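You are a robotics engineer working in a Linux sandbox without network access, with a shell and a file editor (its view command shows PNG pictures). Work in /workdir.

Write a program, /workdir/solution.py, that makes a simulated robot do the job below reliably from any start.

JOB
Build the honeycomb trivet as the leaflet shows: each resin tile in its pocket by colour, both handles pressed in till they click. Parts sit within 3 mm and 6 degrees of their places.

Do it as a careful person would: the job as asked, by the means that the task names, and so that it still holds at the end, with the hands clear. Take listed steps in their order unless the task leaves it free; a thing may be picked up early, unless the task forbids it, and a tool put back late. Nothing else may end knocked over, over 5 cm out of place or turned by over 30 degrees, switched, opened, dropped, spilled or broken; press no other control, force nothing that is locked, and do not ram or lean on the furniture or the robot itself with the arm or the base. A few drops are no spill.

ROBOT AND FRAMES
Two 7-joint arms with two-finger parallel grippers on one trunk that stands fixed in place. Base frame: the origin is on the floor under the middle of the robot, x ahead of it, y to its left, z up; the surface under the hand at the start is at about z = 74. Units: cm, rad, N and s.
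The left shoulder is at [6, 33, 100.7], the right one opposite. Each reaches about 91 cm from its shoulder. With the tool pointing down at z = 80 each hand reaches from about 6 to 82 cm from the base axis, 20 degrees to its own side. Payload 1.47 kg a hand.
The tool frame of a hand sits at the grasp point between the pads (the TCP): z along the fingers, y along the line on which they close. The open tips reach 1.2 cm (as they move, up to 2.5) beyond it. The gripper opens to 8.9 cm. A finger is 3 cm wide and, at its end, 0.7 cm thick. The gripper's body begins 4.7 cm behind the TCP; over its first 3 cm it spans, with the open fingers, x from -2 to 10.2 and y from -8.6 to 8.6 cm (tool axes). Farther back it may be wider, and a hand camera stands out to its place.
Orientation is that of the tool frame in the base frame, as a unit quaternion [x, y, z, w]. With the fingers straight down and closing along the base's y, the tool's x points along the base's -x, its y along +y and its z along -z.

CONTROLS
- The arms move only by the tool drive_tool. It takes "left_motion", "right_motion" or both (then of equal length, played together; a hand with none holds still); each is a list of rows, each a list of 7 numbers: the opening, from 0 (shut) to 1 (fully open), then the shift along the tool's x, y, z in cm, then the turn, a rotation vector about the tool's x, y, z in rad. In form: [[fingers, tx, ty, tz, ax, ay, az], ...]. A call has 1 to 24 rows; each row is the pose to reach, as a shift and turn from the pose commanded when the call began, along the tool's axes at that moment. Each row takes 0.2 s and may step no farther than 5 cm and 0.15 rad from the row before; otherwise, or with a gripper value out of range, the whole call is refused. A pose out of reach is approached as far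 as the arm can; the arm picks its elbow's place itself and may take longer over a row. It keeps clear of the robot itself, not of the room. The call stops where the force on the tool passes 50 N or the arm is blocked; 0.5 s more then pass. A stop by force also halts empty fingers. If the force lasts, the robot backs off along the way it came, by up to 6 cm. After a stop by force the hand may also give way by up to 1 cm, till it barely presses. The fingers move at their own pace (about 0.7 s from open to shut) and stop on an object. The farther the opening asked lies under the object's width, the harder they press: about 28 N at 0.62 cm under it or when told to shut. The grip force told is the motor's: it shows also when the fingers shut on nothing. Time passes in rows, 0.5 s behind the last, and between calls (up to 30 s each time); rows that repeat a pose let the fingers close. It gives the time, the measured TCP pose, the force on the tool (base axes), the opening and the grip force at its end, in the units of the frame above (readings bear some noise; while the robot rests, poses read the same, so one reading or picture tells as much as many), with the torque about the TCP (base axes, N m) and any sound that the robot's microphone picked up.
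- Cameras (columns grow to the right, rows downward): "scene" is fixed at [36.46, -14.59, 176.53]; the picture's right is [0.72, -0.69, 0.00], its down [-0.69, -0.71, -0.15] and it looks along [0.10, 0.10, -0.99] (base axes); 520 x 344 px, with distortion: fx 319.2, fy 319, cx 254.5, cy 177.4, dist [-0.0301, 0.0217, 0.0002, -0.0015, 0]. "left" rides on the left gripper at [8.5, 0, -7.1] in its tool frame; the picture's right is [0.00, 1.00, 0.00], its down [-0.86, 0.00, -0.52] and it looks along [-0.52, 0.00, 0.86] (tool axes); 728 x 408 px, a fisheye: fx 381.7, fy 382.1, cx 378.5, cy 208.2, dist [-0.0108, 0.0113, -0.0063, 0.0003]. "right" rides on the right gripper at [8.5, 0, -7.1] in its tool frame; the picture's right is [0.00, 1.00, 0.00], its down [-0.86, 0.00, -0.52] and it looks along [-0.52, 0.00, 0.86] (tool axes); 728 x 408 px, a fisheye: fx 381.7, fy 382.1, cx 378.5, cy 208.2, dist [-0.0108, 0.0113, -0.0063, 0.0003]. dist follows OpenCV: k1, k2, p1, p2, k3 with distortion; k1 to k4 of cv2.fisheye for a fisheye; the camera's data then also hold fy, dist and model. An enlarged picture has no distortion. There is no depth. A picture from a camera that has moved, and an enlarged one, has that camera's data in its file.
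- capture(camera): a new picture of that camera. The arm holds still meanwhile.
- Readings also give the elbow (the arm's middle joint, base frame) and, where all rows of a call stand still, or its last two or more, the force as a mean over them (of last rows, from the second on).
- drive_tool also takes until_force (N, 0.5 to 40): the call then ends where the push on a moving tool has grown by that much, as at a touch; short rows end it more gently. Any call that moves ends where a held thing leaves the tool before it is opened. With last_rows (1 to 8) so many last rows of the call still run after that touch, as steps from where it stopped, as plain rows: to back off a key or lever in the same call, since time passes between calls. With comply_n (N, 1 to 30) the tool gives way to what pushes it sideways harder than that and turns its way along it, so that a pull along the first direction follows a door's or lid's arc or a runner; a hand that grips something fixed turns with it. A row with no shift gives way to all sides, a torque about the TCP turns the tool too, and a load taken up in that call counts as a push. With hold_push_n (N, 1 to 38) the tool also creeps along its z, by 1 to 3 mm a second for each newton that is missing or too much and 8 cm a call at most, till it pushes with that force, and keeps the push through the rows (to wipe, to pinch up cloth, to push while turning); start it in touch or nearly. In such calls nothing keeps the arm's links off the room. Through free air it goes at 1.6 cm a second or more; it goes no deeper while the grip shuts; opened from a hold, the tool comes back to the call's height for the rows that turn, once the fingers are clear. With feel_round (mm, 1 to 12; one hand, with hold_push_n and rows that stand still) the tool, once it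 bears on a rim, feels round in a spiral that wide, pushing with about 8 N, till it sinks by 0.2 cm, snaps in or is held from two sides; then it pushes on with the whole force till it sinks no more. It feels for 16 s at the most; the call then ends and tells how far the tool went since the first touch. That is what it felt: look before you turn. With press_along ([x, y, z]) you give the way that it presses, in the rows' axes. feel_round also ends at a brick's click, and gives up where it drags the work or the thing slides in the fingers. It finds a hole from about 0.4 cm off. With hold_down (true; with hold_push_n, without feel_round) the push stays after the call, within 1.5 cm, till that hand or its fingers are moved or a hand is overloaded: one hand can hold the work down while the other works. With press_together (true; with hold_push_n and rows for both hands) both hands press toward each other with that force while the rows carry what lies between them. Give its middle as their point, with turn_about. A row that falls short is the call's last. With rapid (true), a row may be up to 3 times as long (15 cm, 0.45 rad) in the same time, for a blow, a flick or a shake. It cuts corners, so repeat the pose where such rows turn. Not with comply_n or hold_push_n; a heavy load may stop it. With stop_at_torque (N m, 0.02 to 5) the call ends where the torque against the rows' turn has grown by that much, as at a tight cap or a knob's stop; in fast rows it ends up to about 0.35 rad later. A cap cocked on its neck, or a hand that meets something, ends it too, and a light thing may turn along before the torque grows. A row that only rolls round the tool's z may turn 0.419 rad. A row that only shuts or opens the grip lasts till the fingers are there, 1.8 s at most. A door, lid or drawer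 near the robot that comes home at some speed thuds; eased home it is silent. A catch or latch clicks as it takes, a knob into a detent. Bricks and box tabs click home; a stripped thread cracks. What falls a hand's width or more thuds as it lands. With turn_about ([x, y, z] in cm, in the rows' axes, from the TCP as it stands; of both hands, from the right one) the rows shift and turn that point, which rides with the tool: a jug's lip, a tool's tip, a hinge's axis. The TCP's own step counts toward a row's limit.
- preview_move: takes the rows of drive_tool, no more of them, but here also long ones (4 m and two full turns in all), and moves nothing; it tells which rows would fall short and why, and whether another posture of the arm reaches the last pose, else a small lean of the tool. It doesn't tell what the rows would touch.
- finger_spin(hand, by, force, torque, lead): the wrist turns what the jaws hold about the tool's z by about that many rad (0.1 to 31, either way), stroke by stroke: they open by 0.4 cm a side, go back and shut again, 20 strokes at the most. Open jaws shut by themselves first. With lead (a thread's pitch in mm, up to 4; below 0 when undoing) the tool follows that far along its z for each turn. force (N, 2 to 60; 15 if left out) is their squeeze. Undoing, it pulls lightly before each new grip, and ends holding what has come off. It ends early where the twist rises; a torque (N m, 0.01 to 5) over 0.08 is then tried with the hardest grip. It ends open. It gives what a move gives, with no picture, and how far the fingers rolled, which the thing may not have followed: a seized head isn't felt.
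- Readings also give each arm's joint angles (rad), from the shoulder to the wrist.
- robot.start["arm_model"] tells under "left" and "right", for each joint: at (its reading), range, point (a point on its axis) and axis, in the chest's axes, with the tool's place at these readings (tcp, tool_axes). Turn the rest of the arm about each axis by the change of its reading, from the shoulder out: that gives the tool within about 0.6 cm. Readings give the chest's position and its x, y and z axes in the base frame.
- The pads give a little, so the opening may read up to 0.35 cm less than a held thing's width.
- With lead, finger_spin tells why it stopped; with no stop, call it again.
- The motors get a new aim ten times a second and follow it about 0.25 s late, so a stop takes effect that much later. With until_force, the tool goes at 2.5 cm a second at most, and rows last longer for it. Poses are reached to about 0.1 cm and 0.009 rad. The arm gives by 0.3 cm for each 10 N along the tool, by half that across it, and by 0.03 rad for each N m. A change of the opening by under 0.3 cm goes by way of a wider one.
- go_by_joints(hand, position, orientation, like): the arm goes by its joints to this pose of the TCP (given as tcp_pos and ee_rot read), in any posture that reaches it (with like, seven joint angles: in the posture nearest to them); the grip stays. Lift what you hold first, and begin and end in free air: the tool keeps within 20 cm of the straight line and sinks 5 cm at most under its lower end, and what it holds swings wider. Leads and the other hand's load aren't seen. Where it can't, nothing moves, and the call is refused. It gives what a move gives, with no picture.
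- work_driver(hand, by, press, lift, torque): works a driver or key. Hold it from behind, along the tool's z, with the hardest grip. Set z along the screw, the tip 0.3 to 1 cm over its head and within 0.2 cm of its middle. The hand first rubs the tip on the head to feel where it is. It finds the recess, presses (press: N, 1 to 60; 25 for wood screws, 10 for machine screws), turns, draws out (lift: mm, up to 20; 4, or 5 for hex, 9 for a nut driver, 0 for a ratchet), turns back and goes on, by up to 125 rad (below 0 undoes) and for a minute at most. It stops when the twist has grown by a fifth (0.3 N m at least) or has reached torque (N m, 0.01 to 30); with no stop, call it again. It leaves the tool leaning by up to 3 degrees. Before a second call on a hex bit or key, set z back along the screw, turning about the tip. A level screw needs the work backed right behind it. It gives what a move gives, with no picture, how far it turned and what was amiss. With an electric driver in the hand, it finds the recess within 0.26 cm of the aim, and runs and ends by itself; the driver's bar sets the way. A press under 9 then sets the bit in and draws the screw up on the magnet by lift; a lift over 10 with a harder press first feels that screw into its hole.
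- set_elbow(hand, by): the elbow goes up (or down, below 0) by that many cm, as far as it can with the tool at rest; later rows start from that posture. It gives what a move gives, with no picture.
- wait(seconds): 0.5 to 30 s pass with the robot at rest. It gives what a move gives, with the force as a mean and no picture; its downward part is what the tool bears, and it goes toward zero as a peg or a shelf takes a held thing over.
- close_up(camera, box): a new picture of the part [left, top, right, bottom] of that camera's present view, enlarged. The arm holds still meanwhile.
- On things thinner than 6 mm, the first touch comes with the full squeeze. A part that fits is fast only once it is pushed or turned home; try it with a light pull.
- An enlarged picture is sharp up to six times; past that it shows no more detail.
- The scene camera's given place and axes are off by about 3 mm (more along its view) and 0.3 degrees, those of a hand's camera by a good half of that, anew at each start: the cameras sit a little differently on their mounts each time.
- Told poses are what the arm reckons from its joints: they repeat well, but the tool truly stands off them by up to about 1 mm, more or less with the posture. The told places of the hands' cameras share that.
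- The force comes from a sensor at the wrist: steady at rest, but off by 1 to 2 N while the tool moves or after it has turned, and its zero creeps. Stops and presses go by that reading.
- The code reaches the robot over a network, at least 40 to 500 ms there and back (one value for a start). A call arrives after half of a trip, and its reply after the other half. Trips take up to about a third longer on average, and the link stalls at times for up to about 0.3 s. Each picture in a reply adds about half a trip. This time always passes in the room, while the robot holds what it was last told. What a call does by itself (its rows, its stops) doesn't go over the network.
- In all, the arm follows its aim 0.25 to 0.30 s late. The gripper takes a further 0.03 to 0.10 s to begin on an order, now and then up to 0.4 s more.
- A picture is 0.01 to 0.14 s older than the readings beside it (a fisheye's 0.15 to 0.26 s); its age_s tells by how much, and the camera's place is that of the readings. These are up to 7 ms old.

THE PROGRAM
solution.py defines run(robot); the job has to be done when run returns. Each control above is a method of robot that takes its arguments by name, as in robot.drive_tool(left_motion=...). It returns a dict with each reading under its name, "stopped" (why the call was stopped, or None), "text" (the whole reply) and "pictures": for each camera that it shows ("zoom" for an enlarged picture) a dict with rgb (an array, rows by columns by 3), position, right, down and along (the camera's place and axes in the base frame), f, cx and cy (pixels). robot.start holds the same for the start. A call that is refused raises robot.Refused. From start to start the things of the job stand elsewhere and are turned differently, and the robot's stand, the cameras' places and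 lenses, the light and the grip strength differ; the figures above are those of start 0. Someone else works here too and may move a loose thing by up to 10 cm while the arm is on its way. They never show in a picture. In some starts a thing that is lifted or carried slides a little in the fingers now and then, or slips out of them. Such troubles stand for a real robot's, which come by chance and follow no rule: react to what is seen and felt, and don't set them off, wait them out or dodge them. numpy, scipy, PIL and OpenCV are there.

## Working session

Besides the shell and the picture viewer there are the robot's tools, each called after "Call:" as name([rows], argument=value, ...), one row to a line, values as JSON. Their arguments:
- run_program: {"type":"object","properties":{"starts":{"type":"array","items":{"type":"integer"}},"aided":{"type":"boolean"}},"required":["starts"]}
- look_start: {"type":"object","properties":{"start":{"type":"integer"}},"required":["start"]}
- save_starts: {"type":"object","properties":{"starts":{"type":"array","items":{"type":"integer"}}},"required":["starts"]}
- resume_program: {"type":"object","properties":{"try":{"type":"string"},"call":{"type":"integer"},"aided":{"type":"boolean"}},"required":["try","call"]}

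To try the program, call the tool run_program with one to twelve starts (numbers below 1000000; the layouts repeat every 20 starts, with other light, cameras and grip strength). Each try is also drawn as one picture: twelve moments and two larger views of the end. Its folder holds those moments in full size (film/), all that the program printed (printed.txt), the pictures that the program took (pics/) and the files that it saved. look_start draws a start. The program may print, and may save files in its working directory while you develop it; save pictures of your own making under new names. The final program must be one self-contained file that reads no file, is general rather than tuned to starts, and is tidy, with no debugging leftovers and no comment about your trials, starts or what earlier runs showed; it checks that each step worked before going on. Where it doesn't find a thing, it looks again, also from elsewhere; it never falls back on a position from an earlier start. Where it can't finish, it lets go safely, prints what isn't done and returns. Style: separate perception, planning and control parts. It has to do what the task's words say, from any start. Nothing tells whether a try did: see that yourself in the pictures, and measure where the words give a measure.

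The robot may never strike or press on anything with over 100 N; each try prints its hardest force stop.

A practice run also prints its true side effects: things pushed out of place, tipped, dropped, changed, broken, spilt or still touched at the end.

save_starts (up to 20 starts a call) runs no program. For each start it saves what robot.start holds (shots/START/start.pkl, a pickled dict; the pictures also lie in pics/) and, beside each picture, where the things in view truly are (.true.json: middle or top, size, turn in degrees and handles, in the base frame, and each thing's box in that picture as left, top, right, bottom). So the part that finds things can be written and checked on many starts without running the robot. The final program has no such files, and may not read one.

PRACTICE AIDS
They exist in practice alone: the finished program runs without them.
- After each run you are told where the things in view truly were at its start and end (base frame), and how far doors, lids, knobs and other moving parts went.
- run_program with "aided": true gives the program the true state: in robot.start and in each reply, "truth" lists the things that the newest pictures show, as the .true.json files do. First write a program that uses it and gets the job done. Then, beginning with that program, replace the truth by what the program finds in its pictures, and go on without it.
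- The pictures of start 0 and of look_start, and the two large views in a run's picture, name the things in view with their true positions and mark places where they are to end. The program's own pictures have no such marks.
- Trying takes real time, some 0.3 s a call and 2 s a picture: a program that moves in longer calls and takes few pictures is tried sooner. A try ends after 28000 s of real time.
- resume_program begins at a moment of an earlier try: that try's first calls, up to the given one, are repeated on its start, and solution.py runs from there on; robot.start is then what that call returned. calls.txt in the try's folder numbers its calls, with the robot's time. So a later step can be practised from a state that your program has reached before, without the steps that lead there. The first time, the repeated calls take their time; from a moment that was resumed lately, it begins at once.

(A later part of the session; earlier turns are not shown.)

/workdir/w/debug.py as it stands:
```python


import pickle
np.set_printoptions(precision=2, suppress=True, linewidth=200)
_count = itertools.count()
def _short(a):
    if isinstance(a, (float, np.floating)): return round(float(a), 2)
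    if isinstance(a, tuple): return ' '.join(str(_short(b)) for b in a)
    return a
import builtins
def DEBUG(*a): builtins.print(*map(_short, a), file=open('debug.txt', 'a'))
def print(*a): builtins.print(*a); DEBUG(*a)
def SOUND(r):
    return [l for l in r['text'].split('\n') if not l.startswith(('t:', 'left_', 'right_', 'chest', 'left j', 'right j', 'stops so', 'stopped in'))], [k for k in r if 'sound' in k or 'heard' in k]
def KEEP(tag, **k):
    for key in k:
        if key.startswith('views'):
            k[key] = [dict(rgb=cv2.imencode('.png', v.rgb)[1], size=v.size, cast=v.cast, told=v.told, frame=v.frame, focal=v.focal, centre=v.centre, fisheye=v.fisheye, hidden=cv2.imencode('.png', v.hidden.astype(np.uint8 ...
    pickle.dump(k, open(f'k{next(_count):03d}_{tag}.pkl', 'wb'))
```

View /tmp/a.png

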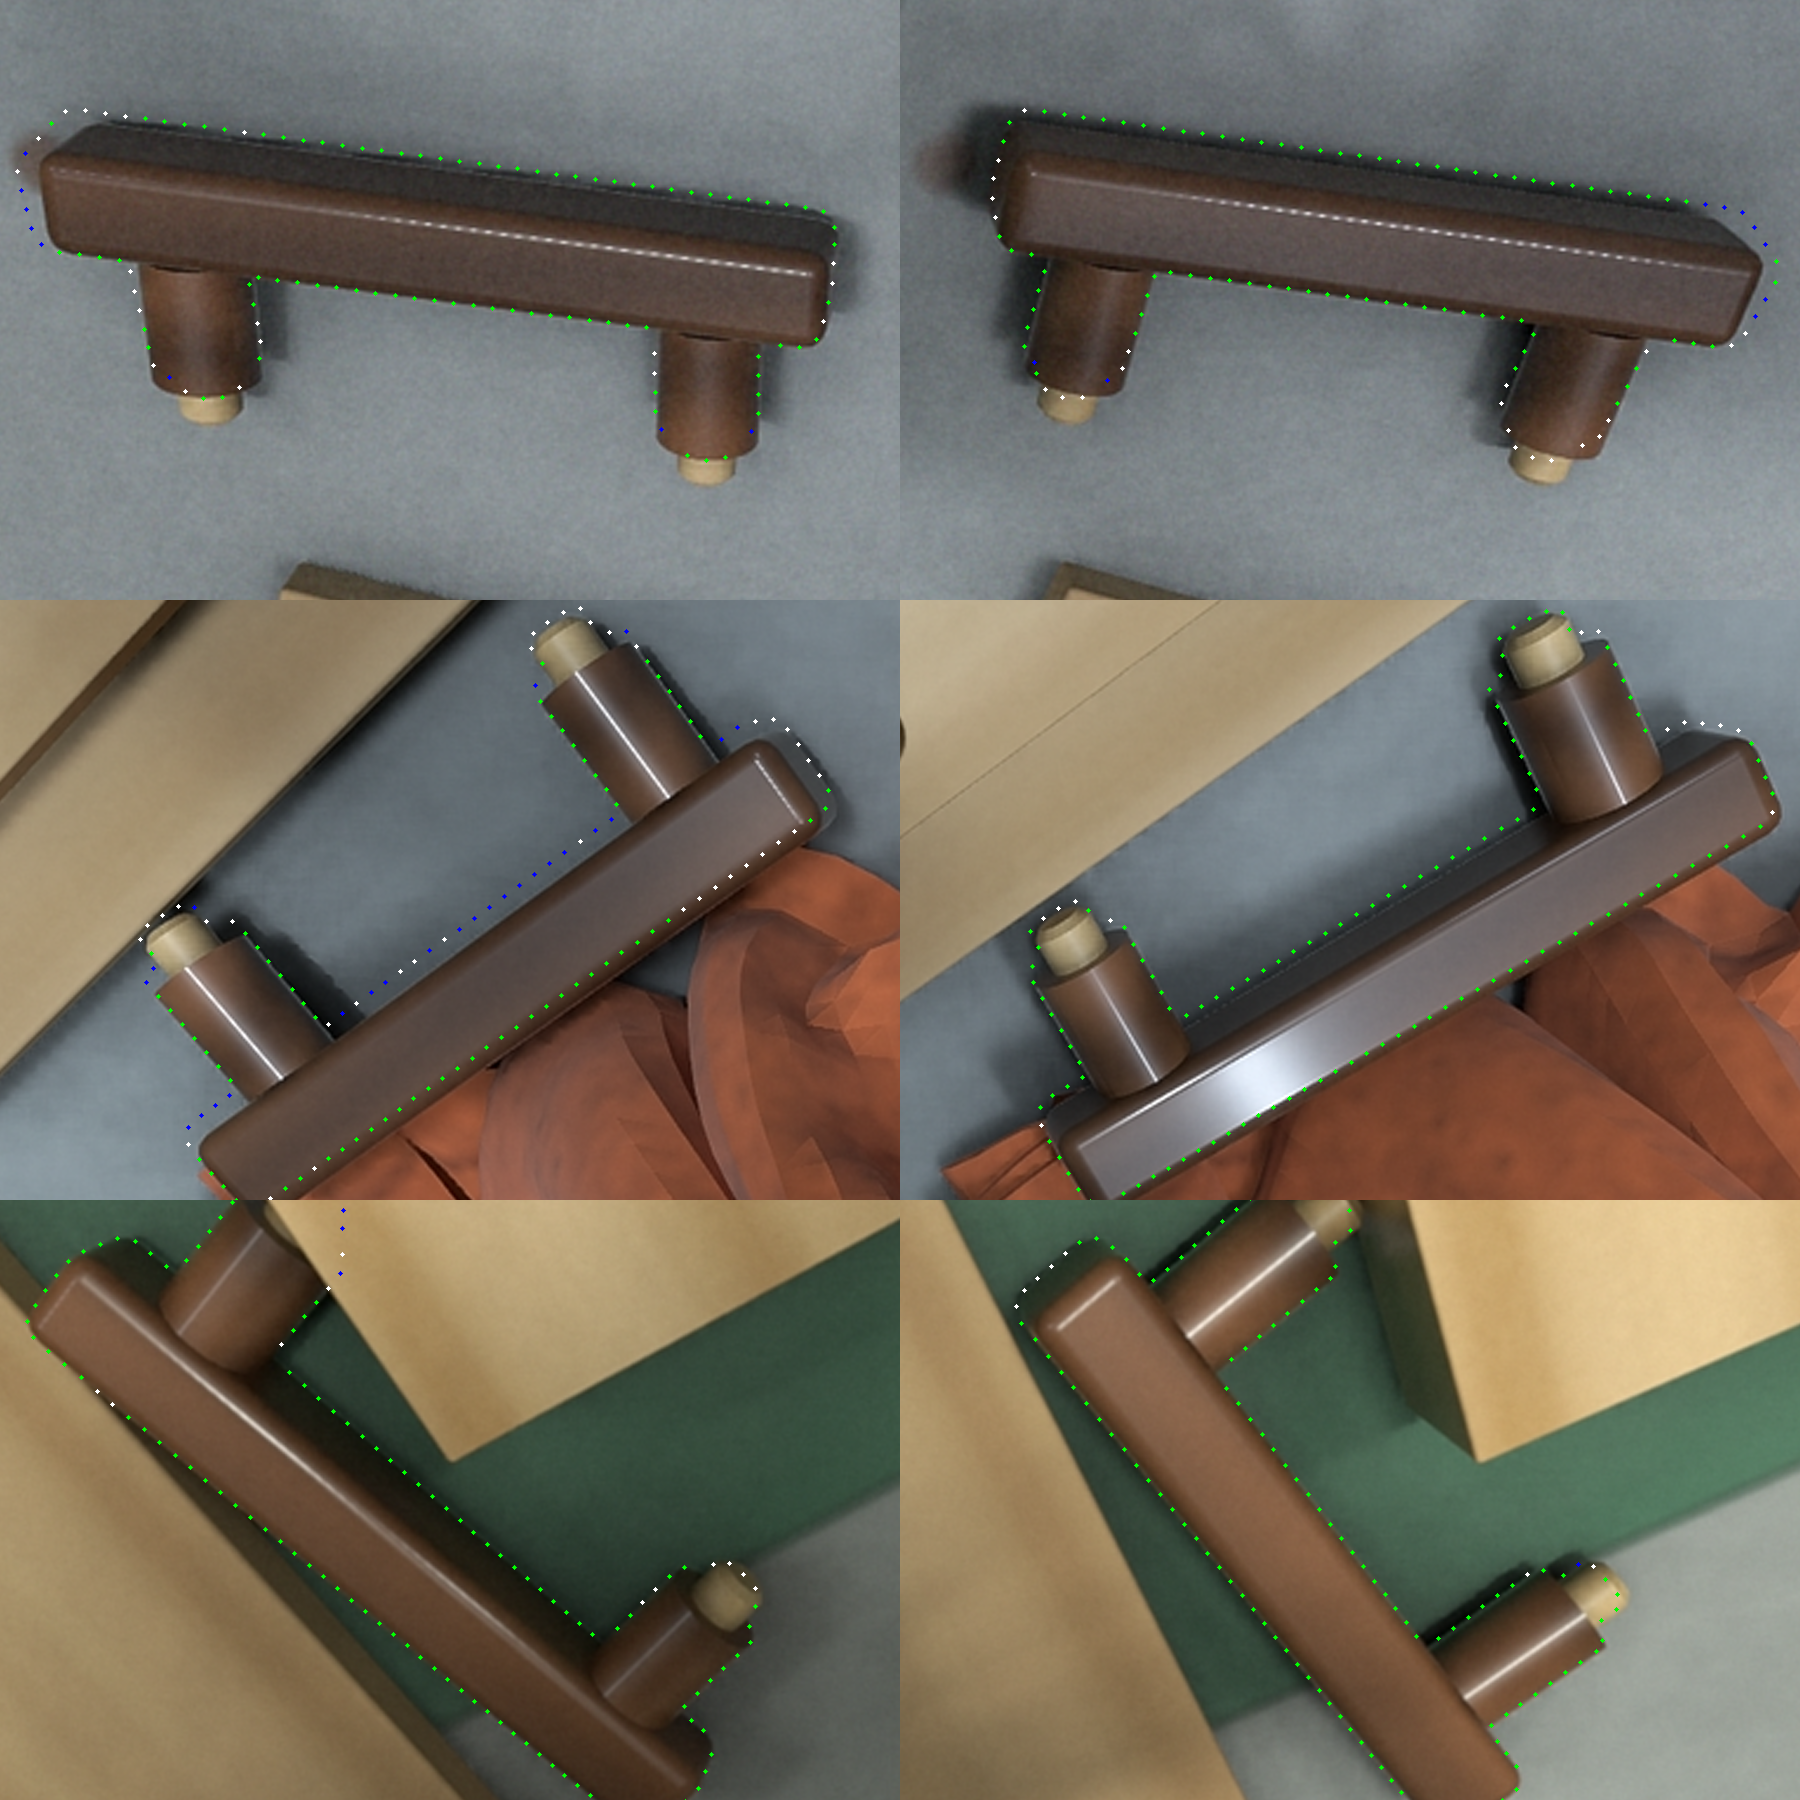

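```bash
cd /workdir; cat mk.sh; wc -l src/*.py; ls; ls w | head -80; ls runs 2>/dev/null | tail -30
```

```text
cd /workdir; cat src/[a-z]_*.py w/debug.py "$@" > solution.py; python -m py_compile solution.py
  104 src/a_head.py
  117 src/b_shapes.py
  211 src/c_view.py
  441 src/d_find.py
  351 src/e_plan.py
  160 src/f_control.py
  543 src/g_job.py
 1927 total
__pycache__
mk.sh
pics
runs
shots
solution.py
src
start0
w
a.out
b.out
base.py
col.pkl
col.py
col2.py
collect.py
debug.py
dev.py
ed.py
h.png
ld.py
m.png
m1.py
m22.png
m43.png
mont.py
probe30.py
probe31.py
scene0.png
scene12.png
scene18.png
scene6.png
sol_014.py
t1.py
t10.py
t11.py
t12.py
t13.py
t14.py
t15.py
t16.py
t17.py
t18.py
t19.py
t2.out
t2.py
t20.py
t21.py
t22.py
t23.py
t24.py
t25.py
t26.py
t27.py
t28.py
t3.out
t3.py
t3b.py
t4.py
t5.py
t6.py
t7.py
t8.py
t9.py
tr.py
x1.py
013_start118
014_start200
014_start201
014_start203
014_start204
014_start208
014_start209
014_start210
014_start212
014_start214
014_start215
014_start217
014_start219
015_start215
016_start204
016_start215
016_start305
016_start308
016_start311
016_start313
016_start314
016_start316
017_start400
017_start401
017_start403
017_start406
017_start409
017_start410
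017_start417
017_start418
```

```bash
cd /workdir; cat src/a_head.py src/b_shapes.py src/c_view.py
```

```text
"""Builds the honeycomb trivet: seven resin tiles by colour, then two handles.

The file has five parts: geometry, perception, planning, control and the job.
Lengths are in cm, angles in rad, forces in N; poses are 4 x 4 matrices.
"""
import copy
import itertools
import math
from contextlib import contextmanager
from dataclasses import dataclass
from functools import cached_property, lru_cache

import cv2
import numpy as np
from scipy import ndimage
from scipy.optimize import least_squares
from scipy.spatial import ConvexHull
from scipy.spatial.transform import Rotation

# =============================================================================
# Geometry
# =============================================================================

TABLE_Z = 74.0
UP = np.array([0.0, 0.0, 1.0])
TOOL_DOWN = np.diag([-1.0, 1.0, -1.0])
SIXTH = math.pi / 3


def turn(x=0.0, y=0.0, z=0.0):
    """Rotation matrix of a rotation vector."""
    return cv2.Rodrigues(np.array([x, y, z], float))[0]


def rotvec(matrix):
    return Rotation.from_matrix(matrix).as_rotvec()


def pose(position=(0, 0, 0), rotation=None):
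    result = np.eye(4)
    result[:3, 3] = position
    if rotation is not None:
        result[:3, :3] = rotation
    return result


def inverse(frame):
    return pose(-frame[:3, :3].T @ frame[:3, 3], frame[:3, :3].T)


def transform(frame, points):
    return np.asarray(points, float) @ frame[:3, :3].T + frame[:3, 3]


def shifted(frame, offset):
    """The pose moved by an offset in base axes."""
    return pose(frame[:3, 3] + offset, frame[:3, :3])


def nudged(frame, step):
    """The pose moved by a shift and a rotation vector in its own axes."""
    return frame @ pose(step[:3], turn(*step[3:]))


def difference(start, end):
    """The step that nudges one pose onto another."""
    relative = inverse(start) @ end
    return np.r_[relative[:3, 3], rotvec(relative[:3, :3])]


def distance(first, second):
    return float(np.linalg.norm(first[:3, 3] - second[:3, 3]))


def tilt(frame):
    """Angle between a pose's z axis and the vertical."""
    return math.acos(np.clip(frame[2, 2], -1, 1))


def heading(frame):
    """Direction of a pose's x axis, seen from above."""
    return math.atan2(frame[1, 0], frame[0, 0])


def unit(vectors):
    return vectors / (np.linalg.norm(vectors, axis=-1, keepdims=True) + 1e-12)


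def wrap(angle, period=2 * math.pi):
    return (angle + period / 2) % period - period / 2


def tool_rotation(yaw, lean=0.0):
    """Fingers down. At yaw 0 the camera faces the robot; a lean swings the tips to it."""
    return turn(z=yaw) @ TOOL_DOWN @ turn(y=lean)


def swing_and_yaw(rotation):
    """Splits a tool rotation into a yaw and the swing of its z off the vertical."""
    axis = np.cross(-UP, rotation[:, 2])
    swing = unit(axis) * math.atan2(np.linalg.norm(axis), -rotation[2, 2])
    upright = turn(*-swing) @ rotation @ TOOL_DOWN
    return swing, math.atan2(upright[1, 0], upright[0, 0])


# ---- Shapes of the kit and of the hand --------------------------------------

def ring(radius, count, z=0.0, centre=(0.0, 0.0), phase=0.0):
    angles = phase + np.arange(count) * 2 * math.pi / count
    return np.c_[centre[0] + radius * np.cos(angles), centre[1] + radius * np.sin(angles),
                 np.full(count, z)]


def hexagon(across, z=0.0, centre=(0.0, 0.0)):
    """Hexagon with a flat facing the x axis."""
    return ring(across / math.sqrt(3), 6, z, centre, SIXTH / 2)


def box(xs, ys, zs):
    return np.array(list(itertools.product(xs, ys, zs)), float)


def lattice(corners, spacing):
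    """Points all over the faces of an axis-aligned box."""
    low, high = corners.min(0), corners.max(0)
    points = box(*(np.linspace(a, b, math.ceil((b - a) / spacing) + 1) for a, b in zip(low, high)))
    return points[((points == low) | (points == high)).any(1)]


def rounded_box(low, high, radius):
    ball = np.vstack([ring(radius * math.cos(a), 16, radius * math.sin(a))
                      for a in np.linspace(-math.pi / 2, math.pi / 2, 9)])
    core = box(*zip(np.add(low, radius), np.subtract(high, radius)))
    outward = np.sign(core - core.mean(0))
    return np.vstack([c + ball[(ball * o > -1e-6).all(1)] for c, o in zip(core, outward)])


@dataclass
class Model:
    """A part as convex pieces, whose outlines are matched to edges in pictures."""
    pieces: list
    blocks: list                # coarser pieces, for keeping clear of it
    spacing: float              # between the samples along an outline
    merged: bool = False        # only the outline of the union counts
    recesses: int = 0           # so many of the first pieces are darker inside
    crest: tuple = (1, 1, 1)    # scales the first piece, a bevel's foot, onto the bevel's crest


# Base: origin in the middle of its top face, x along its length.
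BASE_HALF = (12.5, 8.74)
BASE_HEIGHT = 2.6
POCKET_PITCH, POCKET_ACROSS, POCKET_DEPTH = 5.5, 4.98, 0.7
HOLE_X, HOLE_RADIUS = 10.7, 0.44
# Tile: origin in the middle of its top face.
TILE_ACROSS, TILE_HEIGHT, TILE_BEVEL = 4.8, 2.0, 0.15
# Handle: origin in the middle of the top of its bar, x along the bar.
BAR_LENGTH, BAR_WIDTH, BAR_HEIGHT = 10.0, 1.6, 1.4
LEG_X, LEG_RADIUS, LEG_END = 3.4, 0.7, 3.2
PEG_RADIUS, PEG_END = 0.4, 3.8

# The leaflet, in the order of its steps. From above it shows three rows of tiles:
# orange and blue; green, yellow and red; black and purple.
COLOURS = ("yellow", "orange", "blue", "red", "purple", "black", "green")
POCKETS = dict(zip(COLOURS, [(0.0, 0.0)] + [
    (POCKET_PITCH * math.cos(k * SIXTH), POCKET_PITCH * math.sin(k * SIXTH))
    for k in (2, 1, 0, -1, -2, -3)]))
TILE_SEATS = {colour: pose((*xy, TILE_HEIGHT - POCKET_DEPTH)) for colour, xy in POCKETS.items()}
HANDLE_SEATS = [pose((x, 0, LEG_END), turn(z=math.pi / 2)) for x in (-HOLE_X, HOLE_X)]

TILE_TOP = hexagon(TILE_ACROSS, -TILE_BEVEL)
TILE_BODY = np.vstack([hexagon(TILE_ACROSS - 2 * TILE_BEVEL), TILE_TOP,
                       hexagon(TILE_ACROSS, TILE_BEVEL - TILE_HEIGHT)])
TILE_BLOCK = np.vstack([hexagon(TILE_ACROSS), hexagon(TILE_ACROSS, -TILE_HEIGHT)])
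TILE_CREST = (1 - 2 * TILE_BEVEL / TILE_ACROSS,) * 2 + (0,)
TILE = Model([TILE_TOP, TILE_BODY], [TILE_BLOCK], 0.3, crest=TILE_CREST)
SEATED_TILE = Model([TILE_TOP], [TILE_BLOCK], 0.3, crest=TILE_CREST)
BAR = rounded_box((-BAR_LENGTH / 2, -BAR_WIDTH / 2, -BAR_HEIGHT),
                  (BAR_LENGTH / 2, BAR_WIDTH / 2, 0), 0.3)
HANDLE_BLOCKS = [box(*zip(BAR.min(0), BAR.max(0)))] + [
    np.vstack([ring(radius, 8, -z, (x, 0)) for radius, z in (
        (LEG_RADIUS, BAR_HEIGHT), (LEG_RADIUS, LEG_END), (PEG_RADIUS, PEG_END))])
    for x in (-LEG_X, LEG_X)]
HANDLE = Model([BAR] + [
    np.vstack([ring(radius, 20, -z, (x, 0)) for z in ends]) for x in (-LEG_X, LEG_X)
    for radius, ends in ((LEG_RADIUS, (BAR_HEIGHT, LEG_END)), (PEG_RADIUS, (LEG_END, PEG_END - 0.1)))
], HANDLE_BLOCKS, 0.25, merged=True)
BASE_TOP = box((-BASE_HALF[0], BASE_HALF[0]), (-BASE_HALF[1], BASE_HALF[1]), (0,))
BASE = Model([hexagon(POCKET_ACROSS, 0, xy) for xy in POCKETS.values()]
             + [ring(HOLE_RADIUS, 24, 0, (x, y)) for x in (-HOLE_X, HOLE_X) for y in (-LEG_X, LEG_X)]
             + [BASE_TOP], [np.vstack([BASE_TOP, BASE_TOP - UP * BASE_HEIGHT])], 0.4, recesses=11)

FULL_OPENING = 8.87
FINGER_HALF = 1.55


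def tip_reach(opening):
    """How far the finger tips stand beyond the TCP; they swing back as they open."""
    return float(np.interp(opening, (0, 1.6, 3.6, 4.8, 5.5, 7.0, 8.87),
                           (2.5, 2.45, 2.32, 2.17, 2.06, 1.75, 1.18)))


def finger_boxes(opening):
    """Pad, backing and knuckle of both fingers, in the tool frame."""
    inner, tip = opening / 2, tip_reach(opening)
    one = [box((-FINGER_HALF, FINGER_HALF), (inner, inner + 0.7), (tip - 4.0, tip)),
           box((-0.8, 0.8), (inner, inner + 1.3), (tip - 4.2, tip - 0.85)),
           box((-1.3, 1.3), (inner, inner + 1.9), (tip - 5.8, tip - 4.0))]
    return one + [piece * (1, -1, 1) for piece in one]


def body_boxes(opening):
    """Linkages, housing and camera of a hand, in the tool frame."""
    tip = tip_reach(opening)
    outer = float(np.interp(opening, (0, 5.5, FULL_OPENING), (5.4, 7.5, 8.6)))
    middle = (outer + opening / 2 + 1.9) / 2
    links = [box((-1.2, 1.2), (opening / 2, middle), (tip - 7.0, tip - 4.6)),
             box((-1.0, 1.0), (middle, outer), (tip - 10.0, tip - 5.7))]
    return links + [piece * (1, -1, 1) for piece in links] + [
        box((-2.8, 2.8), (-5.1, 5.1), (-9.0, -4.7)), box((-3.8, 3.8), (-5.1, 5.1), (-20.0, -9.0)),
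        box((-5.3, -2.8), (-1.8, 1.8), (-12.2, -8.0)), box((7.8, 11.4), (-1.8, 1.8), (-10.2, -6.4))]


# =============================================================================
# Perception
# =============================================================================

EDGE_BINS = 12


class View:
    """One picture, its camera, and the parts of it that the robot's own hand hides."""

    def __init__(self, picture, hand=(), correction=np.eye(4), cast=(0.0, 0.0)):
        self.rgb = np.asarray(picture["rgb"], np.uint8)
        self.size, self.cast = np.array(self.rgb.shape[1::-1]), cast
        axes = np.array([picture["right"], picture["down"], picture["along"]], float).T
        self.told = pose(picture["position"], Rotation.from_matrix(axes).as_matrix())
        self.frame = self.told @ correction
        self.focal = np.array([picture["f"], picture.get("fy", picture["f"])], float)
        self.centre = np.array([picture["cx"], picture["cy"]], float)
        self.fisheye = picture["dist"] if picture.get("model") == "fisheye" else None
        self.hidden = self.silhouette(hand, 0.3)

    def project(self, points):
        local = (np.asarray(points, float) - self.frame[:3, 3]) @ self.frame[:3, :3]
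        return project(local, self.focal, self.centre, self.fisheye)

    def scale(self, point):
        """Pixels per cm round a point."""
        ray = point - self.frame[:3, 3]
        depth = ray @ self.frame[:3, 2] if self.fisheye is None else np.linalg.norm(ray)
        return self.focal[0] / max(depth, 3.0)

    def silhouette(self, pieces, margin):
        """Mask of convex pieces, grown by a margin in cm."""
        mask = np.zeros(self.rgb.shape[:2], np.uint8)
        for piece in pieces:
            hull = cv2.convexHull(np.clip(self.project(piece), -2e4, 2e4).round().astype(np.int32))
            width = int(np.clip(2 * margin * self.scale(piece.mean(0)), 1, 200))
            cv2.fillConvexPoly(mask, hull, 1)
            cv2.polylines(mask, [hull], True, 1, width)
        return mask > 0

    def covered(self, pieces, margin=0.2):
        """This view with further things standing in the way."""
        other = copy.copy(self)
        other.hidden = self.hidden | self.silhouette(pieces, margin)
        return other

    def shows(self, pixels, border=4):
        inside = ((pixels > border) & (pixels < self.size - 1 - border)).all(-1)
        index = np.clip(pixels, 0, self.size - 1).round().astype(int)
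        return inside & ~self.hidden[index[..., 1], index[..., 0]]

    @cached_property
    def smooth(self):
        return cv2.GaussianBlur(self.rgb.astype(np.float32), (0, 0), 1.0)

    @property
    def tones(self):
        """Logarithmic colours, in which contrast doesn't depend on the light."""
        return np.log(self.smooth + 20)

    @cached_property
    def features(self):
        """Red and blue against green, less the camera's cast, and relative brightness."""
        logs = np.log(self.smooth + 4)
        light = logs.max(2)
        return np.dstack([logs[..., ::2] - logs[..., 1:2] - self.cast,
                          light - np.percentile(light[::4, ::4], 70)]).astype(np.float32)

    @cached_property
    def edge_distances(self):
        """For each direction, the distance in pixels to the nearest edge that faces it."""
        dx, dy = (cv2.Sobel(self.tones, cv2.CV_32F, *order) / 8 for order in ((1, 0), (0, 1)))
        xx, yy, xy = (cv2.GaussianBlur((a * b).sum(2), (0, 0), 1.0)
                      for a, b in ((dx, dx), (dy, dy), (dx, dy)))
        angle = 0.5 * np.arctan2(2 * xy, xx - yy)
        strength = np.sqrt(np.hypot(xx - yy, 2 * xy))
        floor = max(0.014, 2.5 * float(np.median(strength[::4, ::4])))
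        edges = cv2.Canny(*((1e4 * strength * part(angle)).astype(np.int16)
                            for part in (np.cos, np.sin)), 1e4 * floor, 1.8e4 * floor,
                          L2gradient=True) > 0
        edges &= ~self.hidden
        width = math.pi / EDGE_BINS
        return np.array([cv2.distanceTransform(
            (~(edges & (abs(wrap(angle - k * width, math.pi)) < width))).astype(np.uint8),
            cv2.DIST_L2, 3) for k in range(EDGE_BINS)]).clip(0, 255).astype(np.uint8)


def project(local, focal, centre, fisheye=None):
    """Pixels of points given in a camera's frame."""
    flat = local[..., :2] / np.maximum(local[..., 2:], 0.05)
    if fisheye is not None:
        radius = np.linalg.norm(flat, axis=-1, keepdims=True) + 1e-9
        angle = np.arctan(radius)
        flat = flat * angle * np.polyval([*fisheye[::-1], 1.0], angle ** 2) / radius
    return flat * focal + centre


def sample(image, pixels):
    """Interpolated values of a picture at a two-dimensional array of pixels."""
    return cv2.remap(image, pixels.astype(np.float32), None, cv2.INTER_LINEAR,
                     borderMode=cv2.BORDER_REPLICATE)


# ---- Fitting a model's outline to edges --------------------------------------

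def outline(model, frame, view):
    """Visible outline samples: model points, outward normals in the picture, piece numbers."""
    scale = view.scale(frame[:3, 3])
    hulls, found = [], []
    for number, piece in enumerate(model.pieces):
        pixels = view.project(transform(frame, piece))
        order = cv2.convexHull(pixels.astype(np.float32), returnPoints=False)[:, 0]
        corners, points = pixels[order], piece[order]
        sides = np.roll(corners, -1, 0) - corners
        lengths = np.minimum(np.linalg.norm(sides, axis=1), 4000) + 1e-9
        normals = unit(np.c_[sides[:, 1], -sides[:, 0]])
        ends = np.cumsum(lengths)
        along = np.arange(0.5 * model.spacing * scale, ends[-1], model.spacing * scale)
        side = np.searchsorted(ends, along)
        share = 1 - (ends[side] - along) / lengths[side]
        spans = np.roll(points, -1, 0) - points
        found.append((points[side] + spans[side] * share[:, None], normals[side],
                      np.full(len(side), number)))
        hulls.append((normals, (normals * corners).sum(1)))
    points, normals, numbers = (np.concatenate(part) for part in zip(*found))
    pixels = view.project(transform(frame, points))
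    keep = view.shows(pixels)
    if model.merged:
        for number, (outward, offsets) in enumerate(hulls):
            keep &= (numbers == number) | ((pixels @ outward.T - offsets).max(1) > 0.06 * scale)
    return points[keep], normals[keep], numbers[keep]


@dataclass
class Matches:
    """Outline samples of one view and the edge pixels that were found for them."""
    view: View
    points: np.ndarray
    normals: np.ndarray
    edges: np.ndarray
    weights: np.ndarray

    def errors(self, frame):
        return ((self.view.project(transform(frame, self.points)) - self.edges)
                * self.normals).sum(1)


def match_edges(model, frame, view, reach):
    """Looks across the model's outline, up to reach cm, for the likeliest edge."""
    points, normals, numbers = outline(model, frame, view)
    if not len(points):
        return Matches(view, points, normals, np.zeros((0, 2)), np.zeros(0))
    pixels = view.project(transform(frame, points))
    span = max(3, math.ceil(reach * view.scale(frame[:3, 3])))
    offsets = np.arange(-span - 2, span + 3)
    lines = pixels[:, None] + offsets[:, None] * normals[:, None]
    tangents = (normals[:, ::-1] * (1, -1))[:, None]
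    profiles = np.mean([sample(view.smooth, lines + k * tangents) for k in (-3, -1, 1, 3)], 0)
    slopes = (profiles[:, 2:] - profiles[:, :-2]) / (2 * profiles.mean(1, keepdims=True) + 40)
    strength = np.linalg.norm(slopes, axis=2)
    strength[(numbers < model.recesses)[:, None] & (slopes.sum(2) < 0)] = 0
    before, middle, after = strength[:, :-2], strength[:, 1:-1], strength[:, 2:]
    peaks = (middle >= before) & (middle > after) & view.shows(lines[:, 2:-2], 1)
    merit = peaks * np.sqrt(middle) * np.exp(-0.7 * (offsets[2:-2] / span) ** 2)
    best = np.arange(len(points)), merit.argmax(1)
    fraction = 0.5 * (before - after)[best] / ((before - 2 * middle + after)[best] - 1e-9)
    shift = offsets[2:-2][best[1]] + np.clip(fraction, -0.5, 0.5)
    weights = peaks[best] * np.clip((middle[best] - 0.008) / 0.02, 0, 1)
    crests = np.where(numbers[:, None] == 0, points * model.crest, points)
    to_crest = ((view.project(transform(frame, crests)) - pixels) * normals).sum(1)
    points = np.where((abs(shift - to_crest) < abs(shift))[:, None], crests, points)
    return Matches(view, points, normals, pixels + shift[:, None] * normals, weights)


def robust_step(errors, weights, softness, prior, count):
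    """One Gauss-Newton step on pixel errors with Cauchy weights and on plain prior errors."""
    steps = np.vstack([np.zeros(count), 1e-4 * np.eye(count)])
    values = np.array([np.r_[errors(step), prior(step)] for step in steps])
    slopes = (values[1:] - values[0]) / 1e-4
    trust = np.ones(values.shape[1])
    trust[:len(weights)] = weights / (1 + (values[0, :len(weights)] / softness) ** 2) / softness ** 2
    return -np.linalg.solve((slopes * trust) @ slopes.T + 1e-6 * np.eye(count),
                            (slopes * trust) @ values[0])


@dataclass
class Fit:
    frame: np.ndarray
    support: float      # share of the visible outline that lies on edges
    length: float       # of the visible outline


def fit(model, frame, views, spread, reaches=(0.5, 0.35, 0.25, 0.15, 0.1, 0.1)):
    """Refines a pose; spread says how far it may plausibly move along and about its axes."""
    guess = frame
    for reach in reaches:
        matches = [match_edges(model, frame, view, reach) for view in views]
        weights = np.concatenate([m.weights for m in matches])
        scales = np.concatenate([np.full(len(m.weights), m.view.scale(frame[:3, 3]))
                                 for m in matches])
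        for _ in range(2):
            frame = nudged(frame, robust_step(
                lambda step: np.concatenate([m.errors(nudged(frame, step)) for m in matches]),
                weights / 4, np.maximum(0.2 * reach * scales, 0.6),
                lambda step: difference(guess, nudged(frame, step)) / spread, 6))
    errors = np.concatenate([m.errors(frame) for m in matches])
    close = weights * (abs(errors) < np.maximum(0.04 * scales, 1.0))
    return Fit(frame, float(close.sum() / max(len(close), 10)), len(close) * model.spacing)
```

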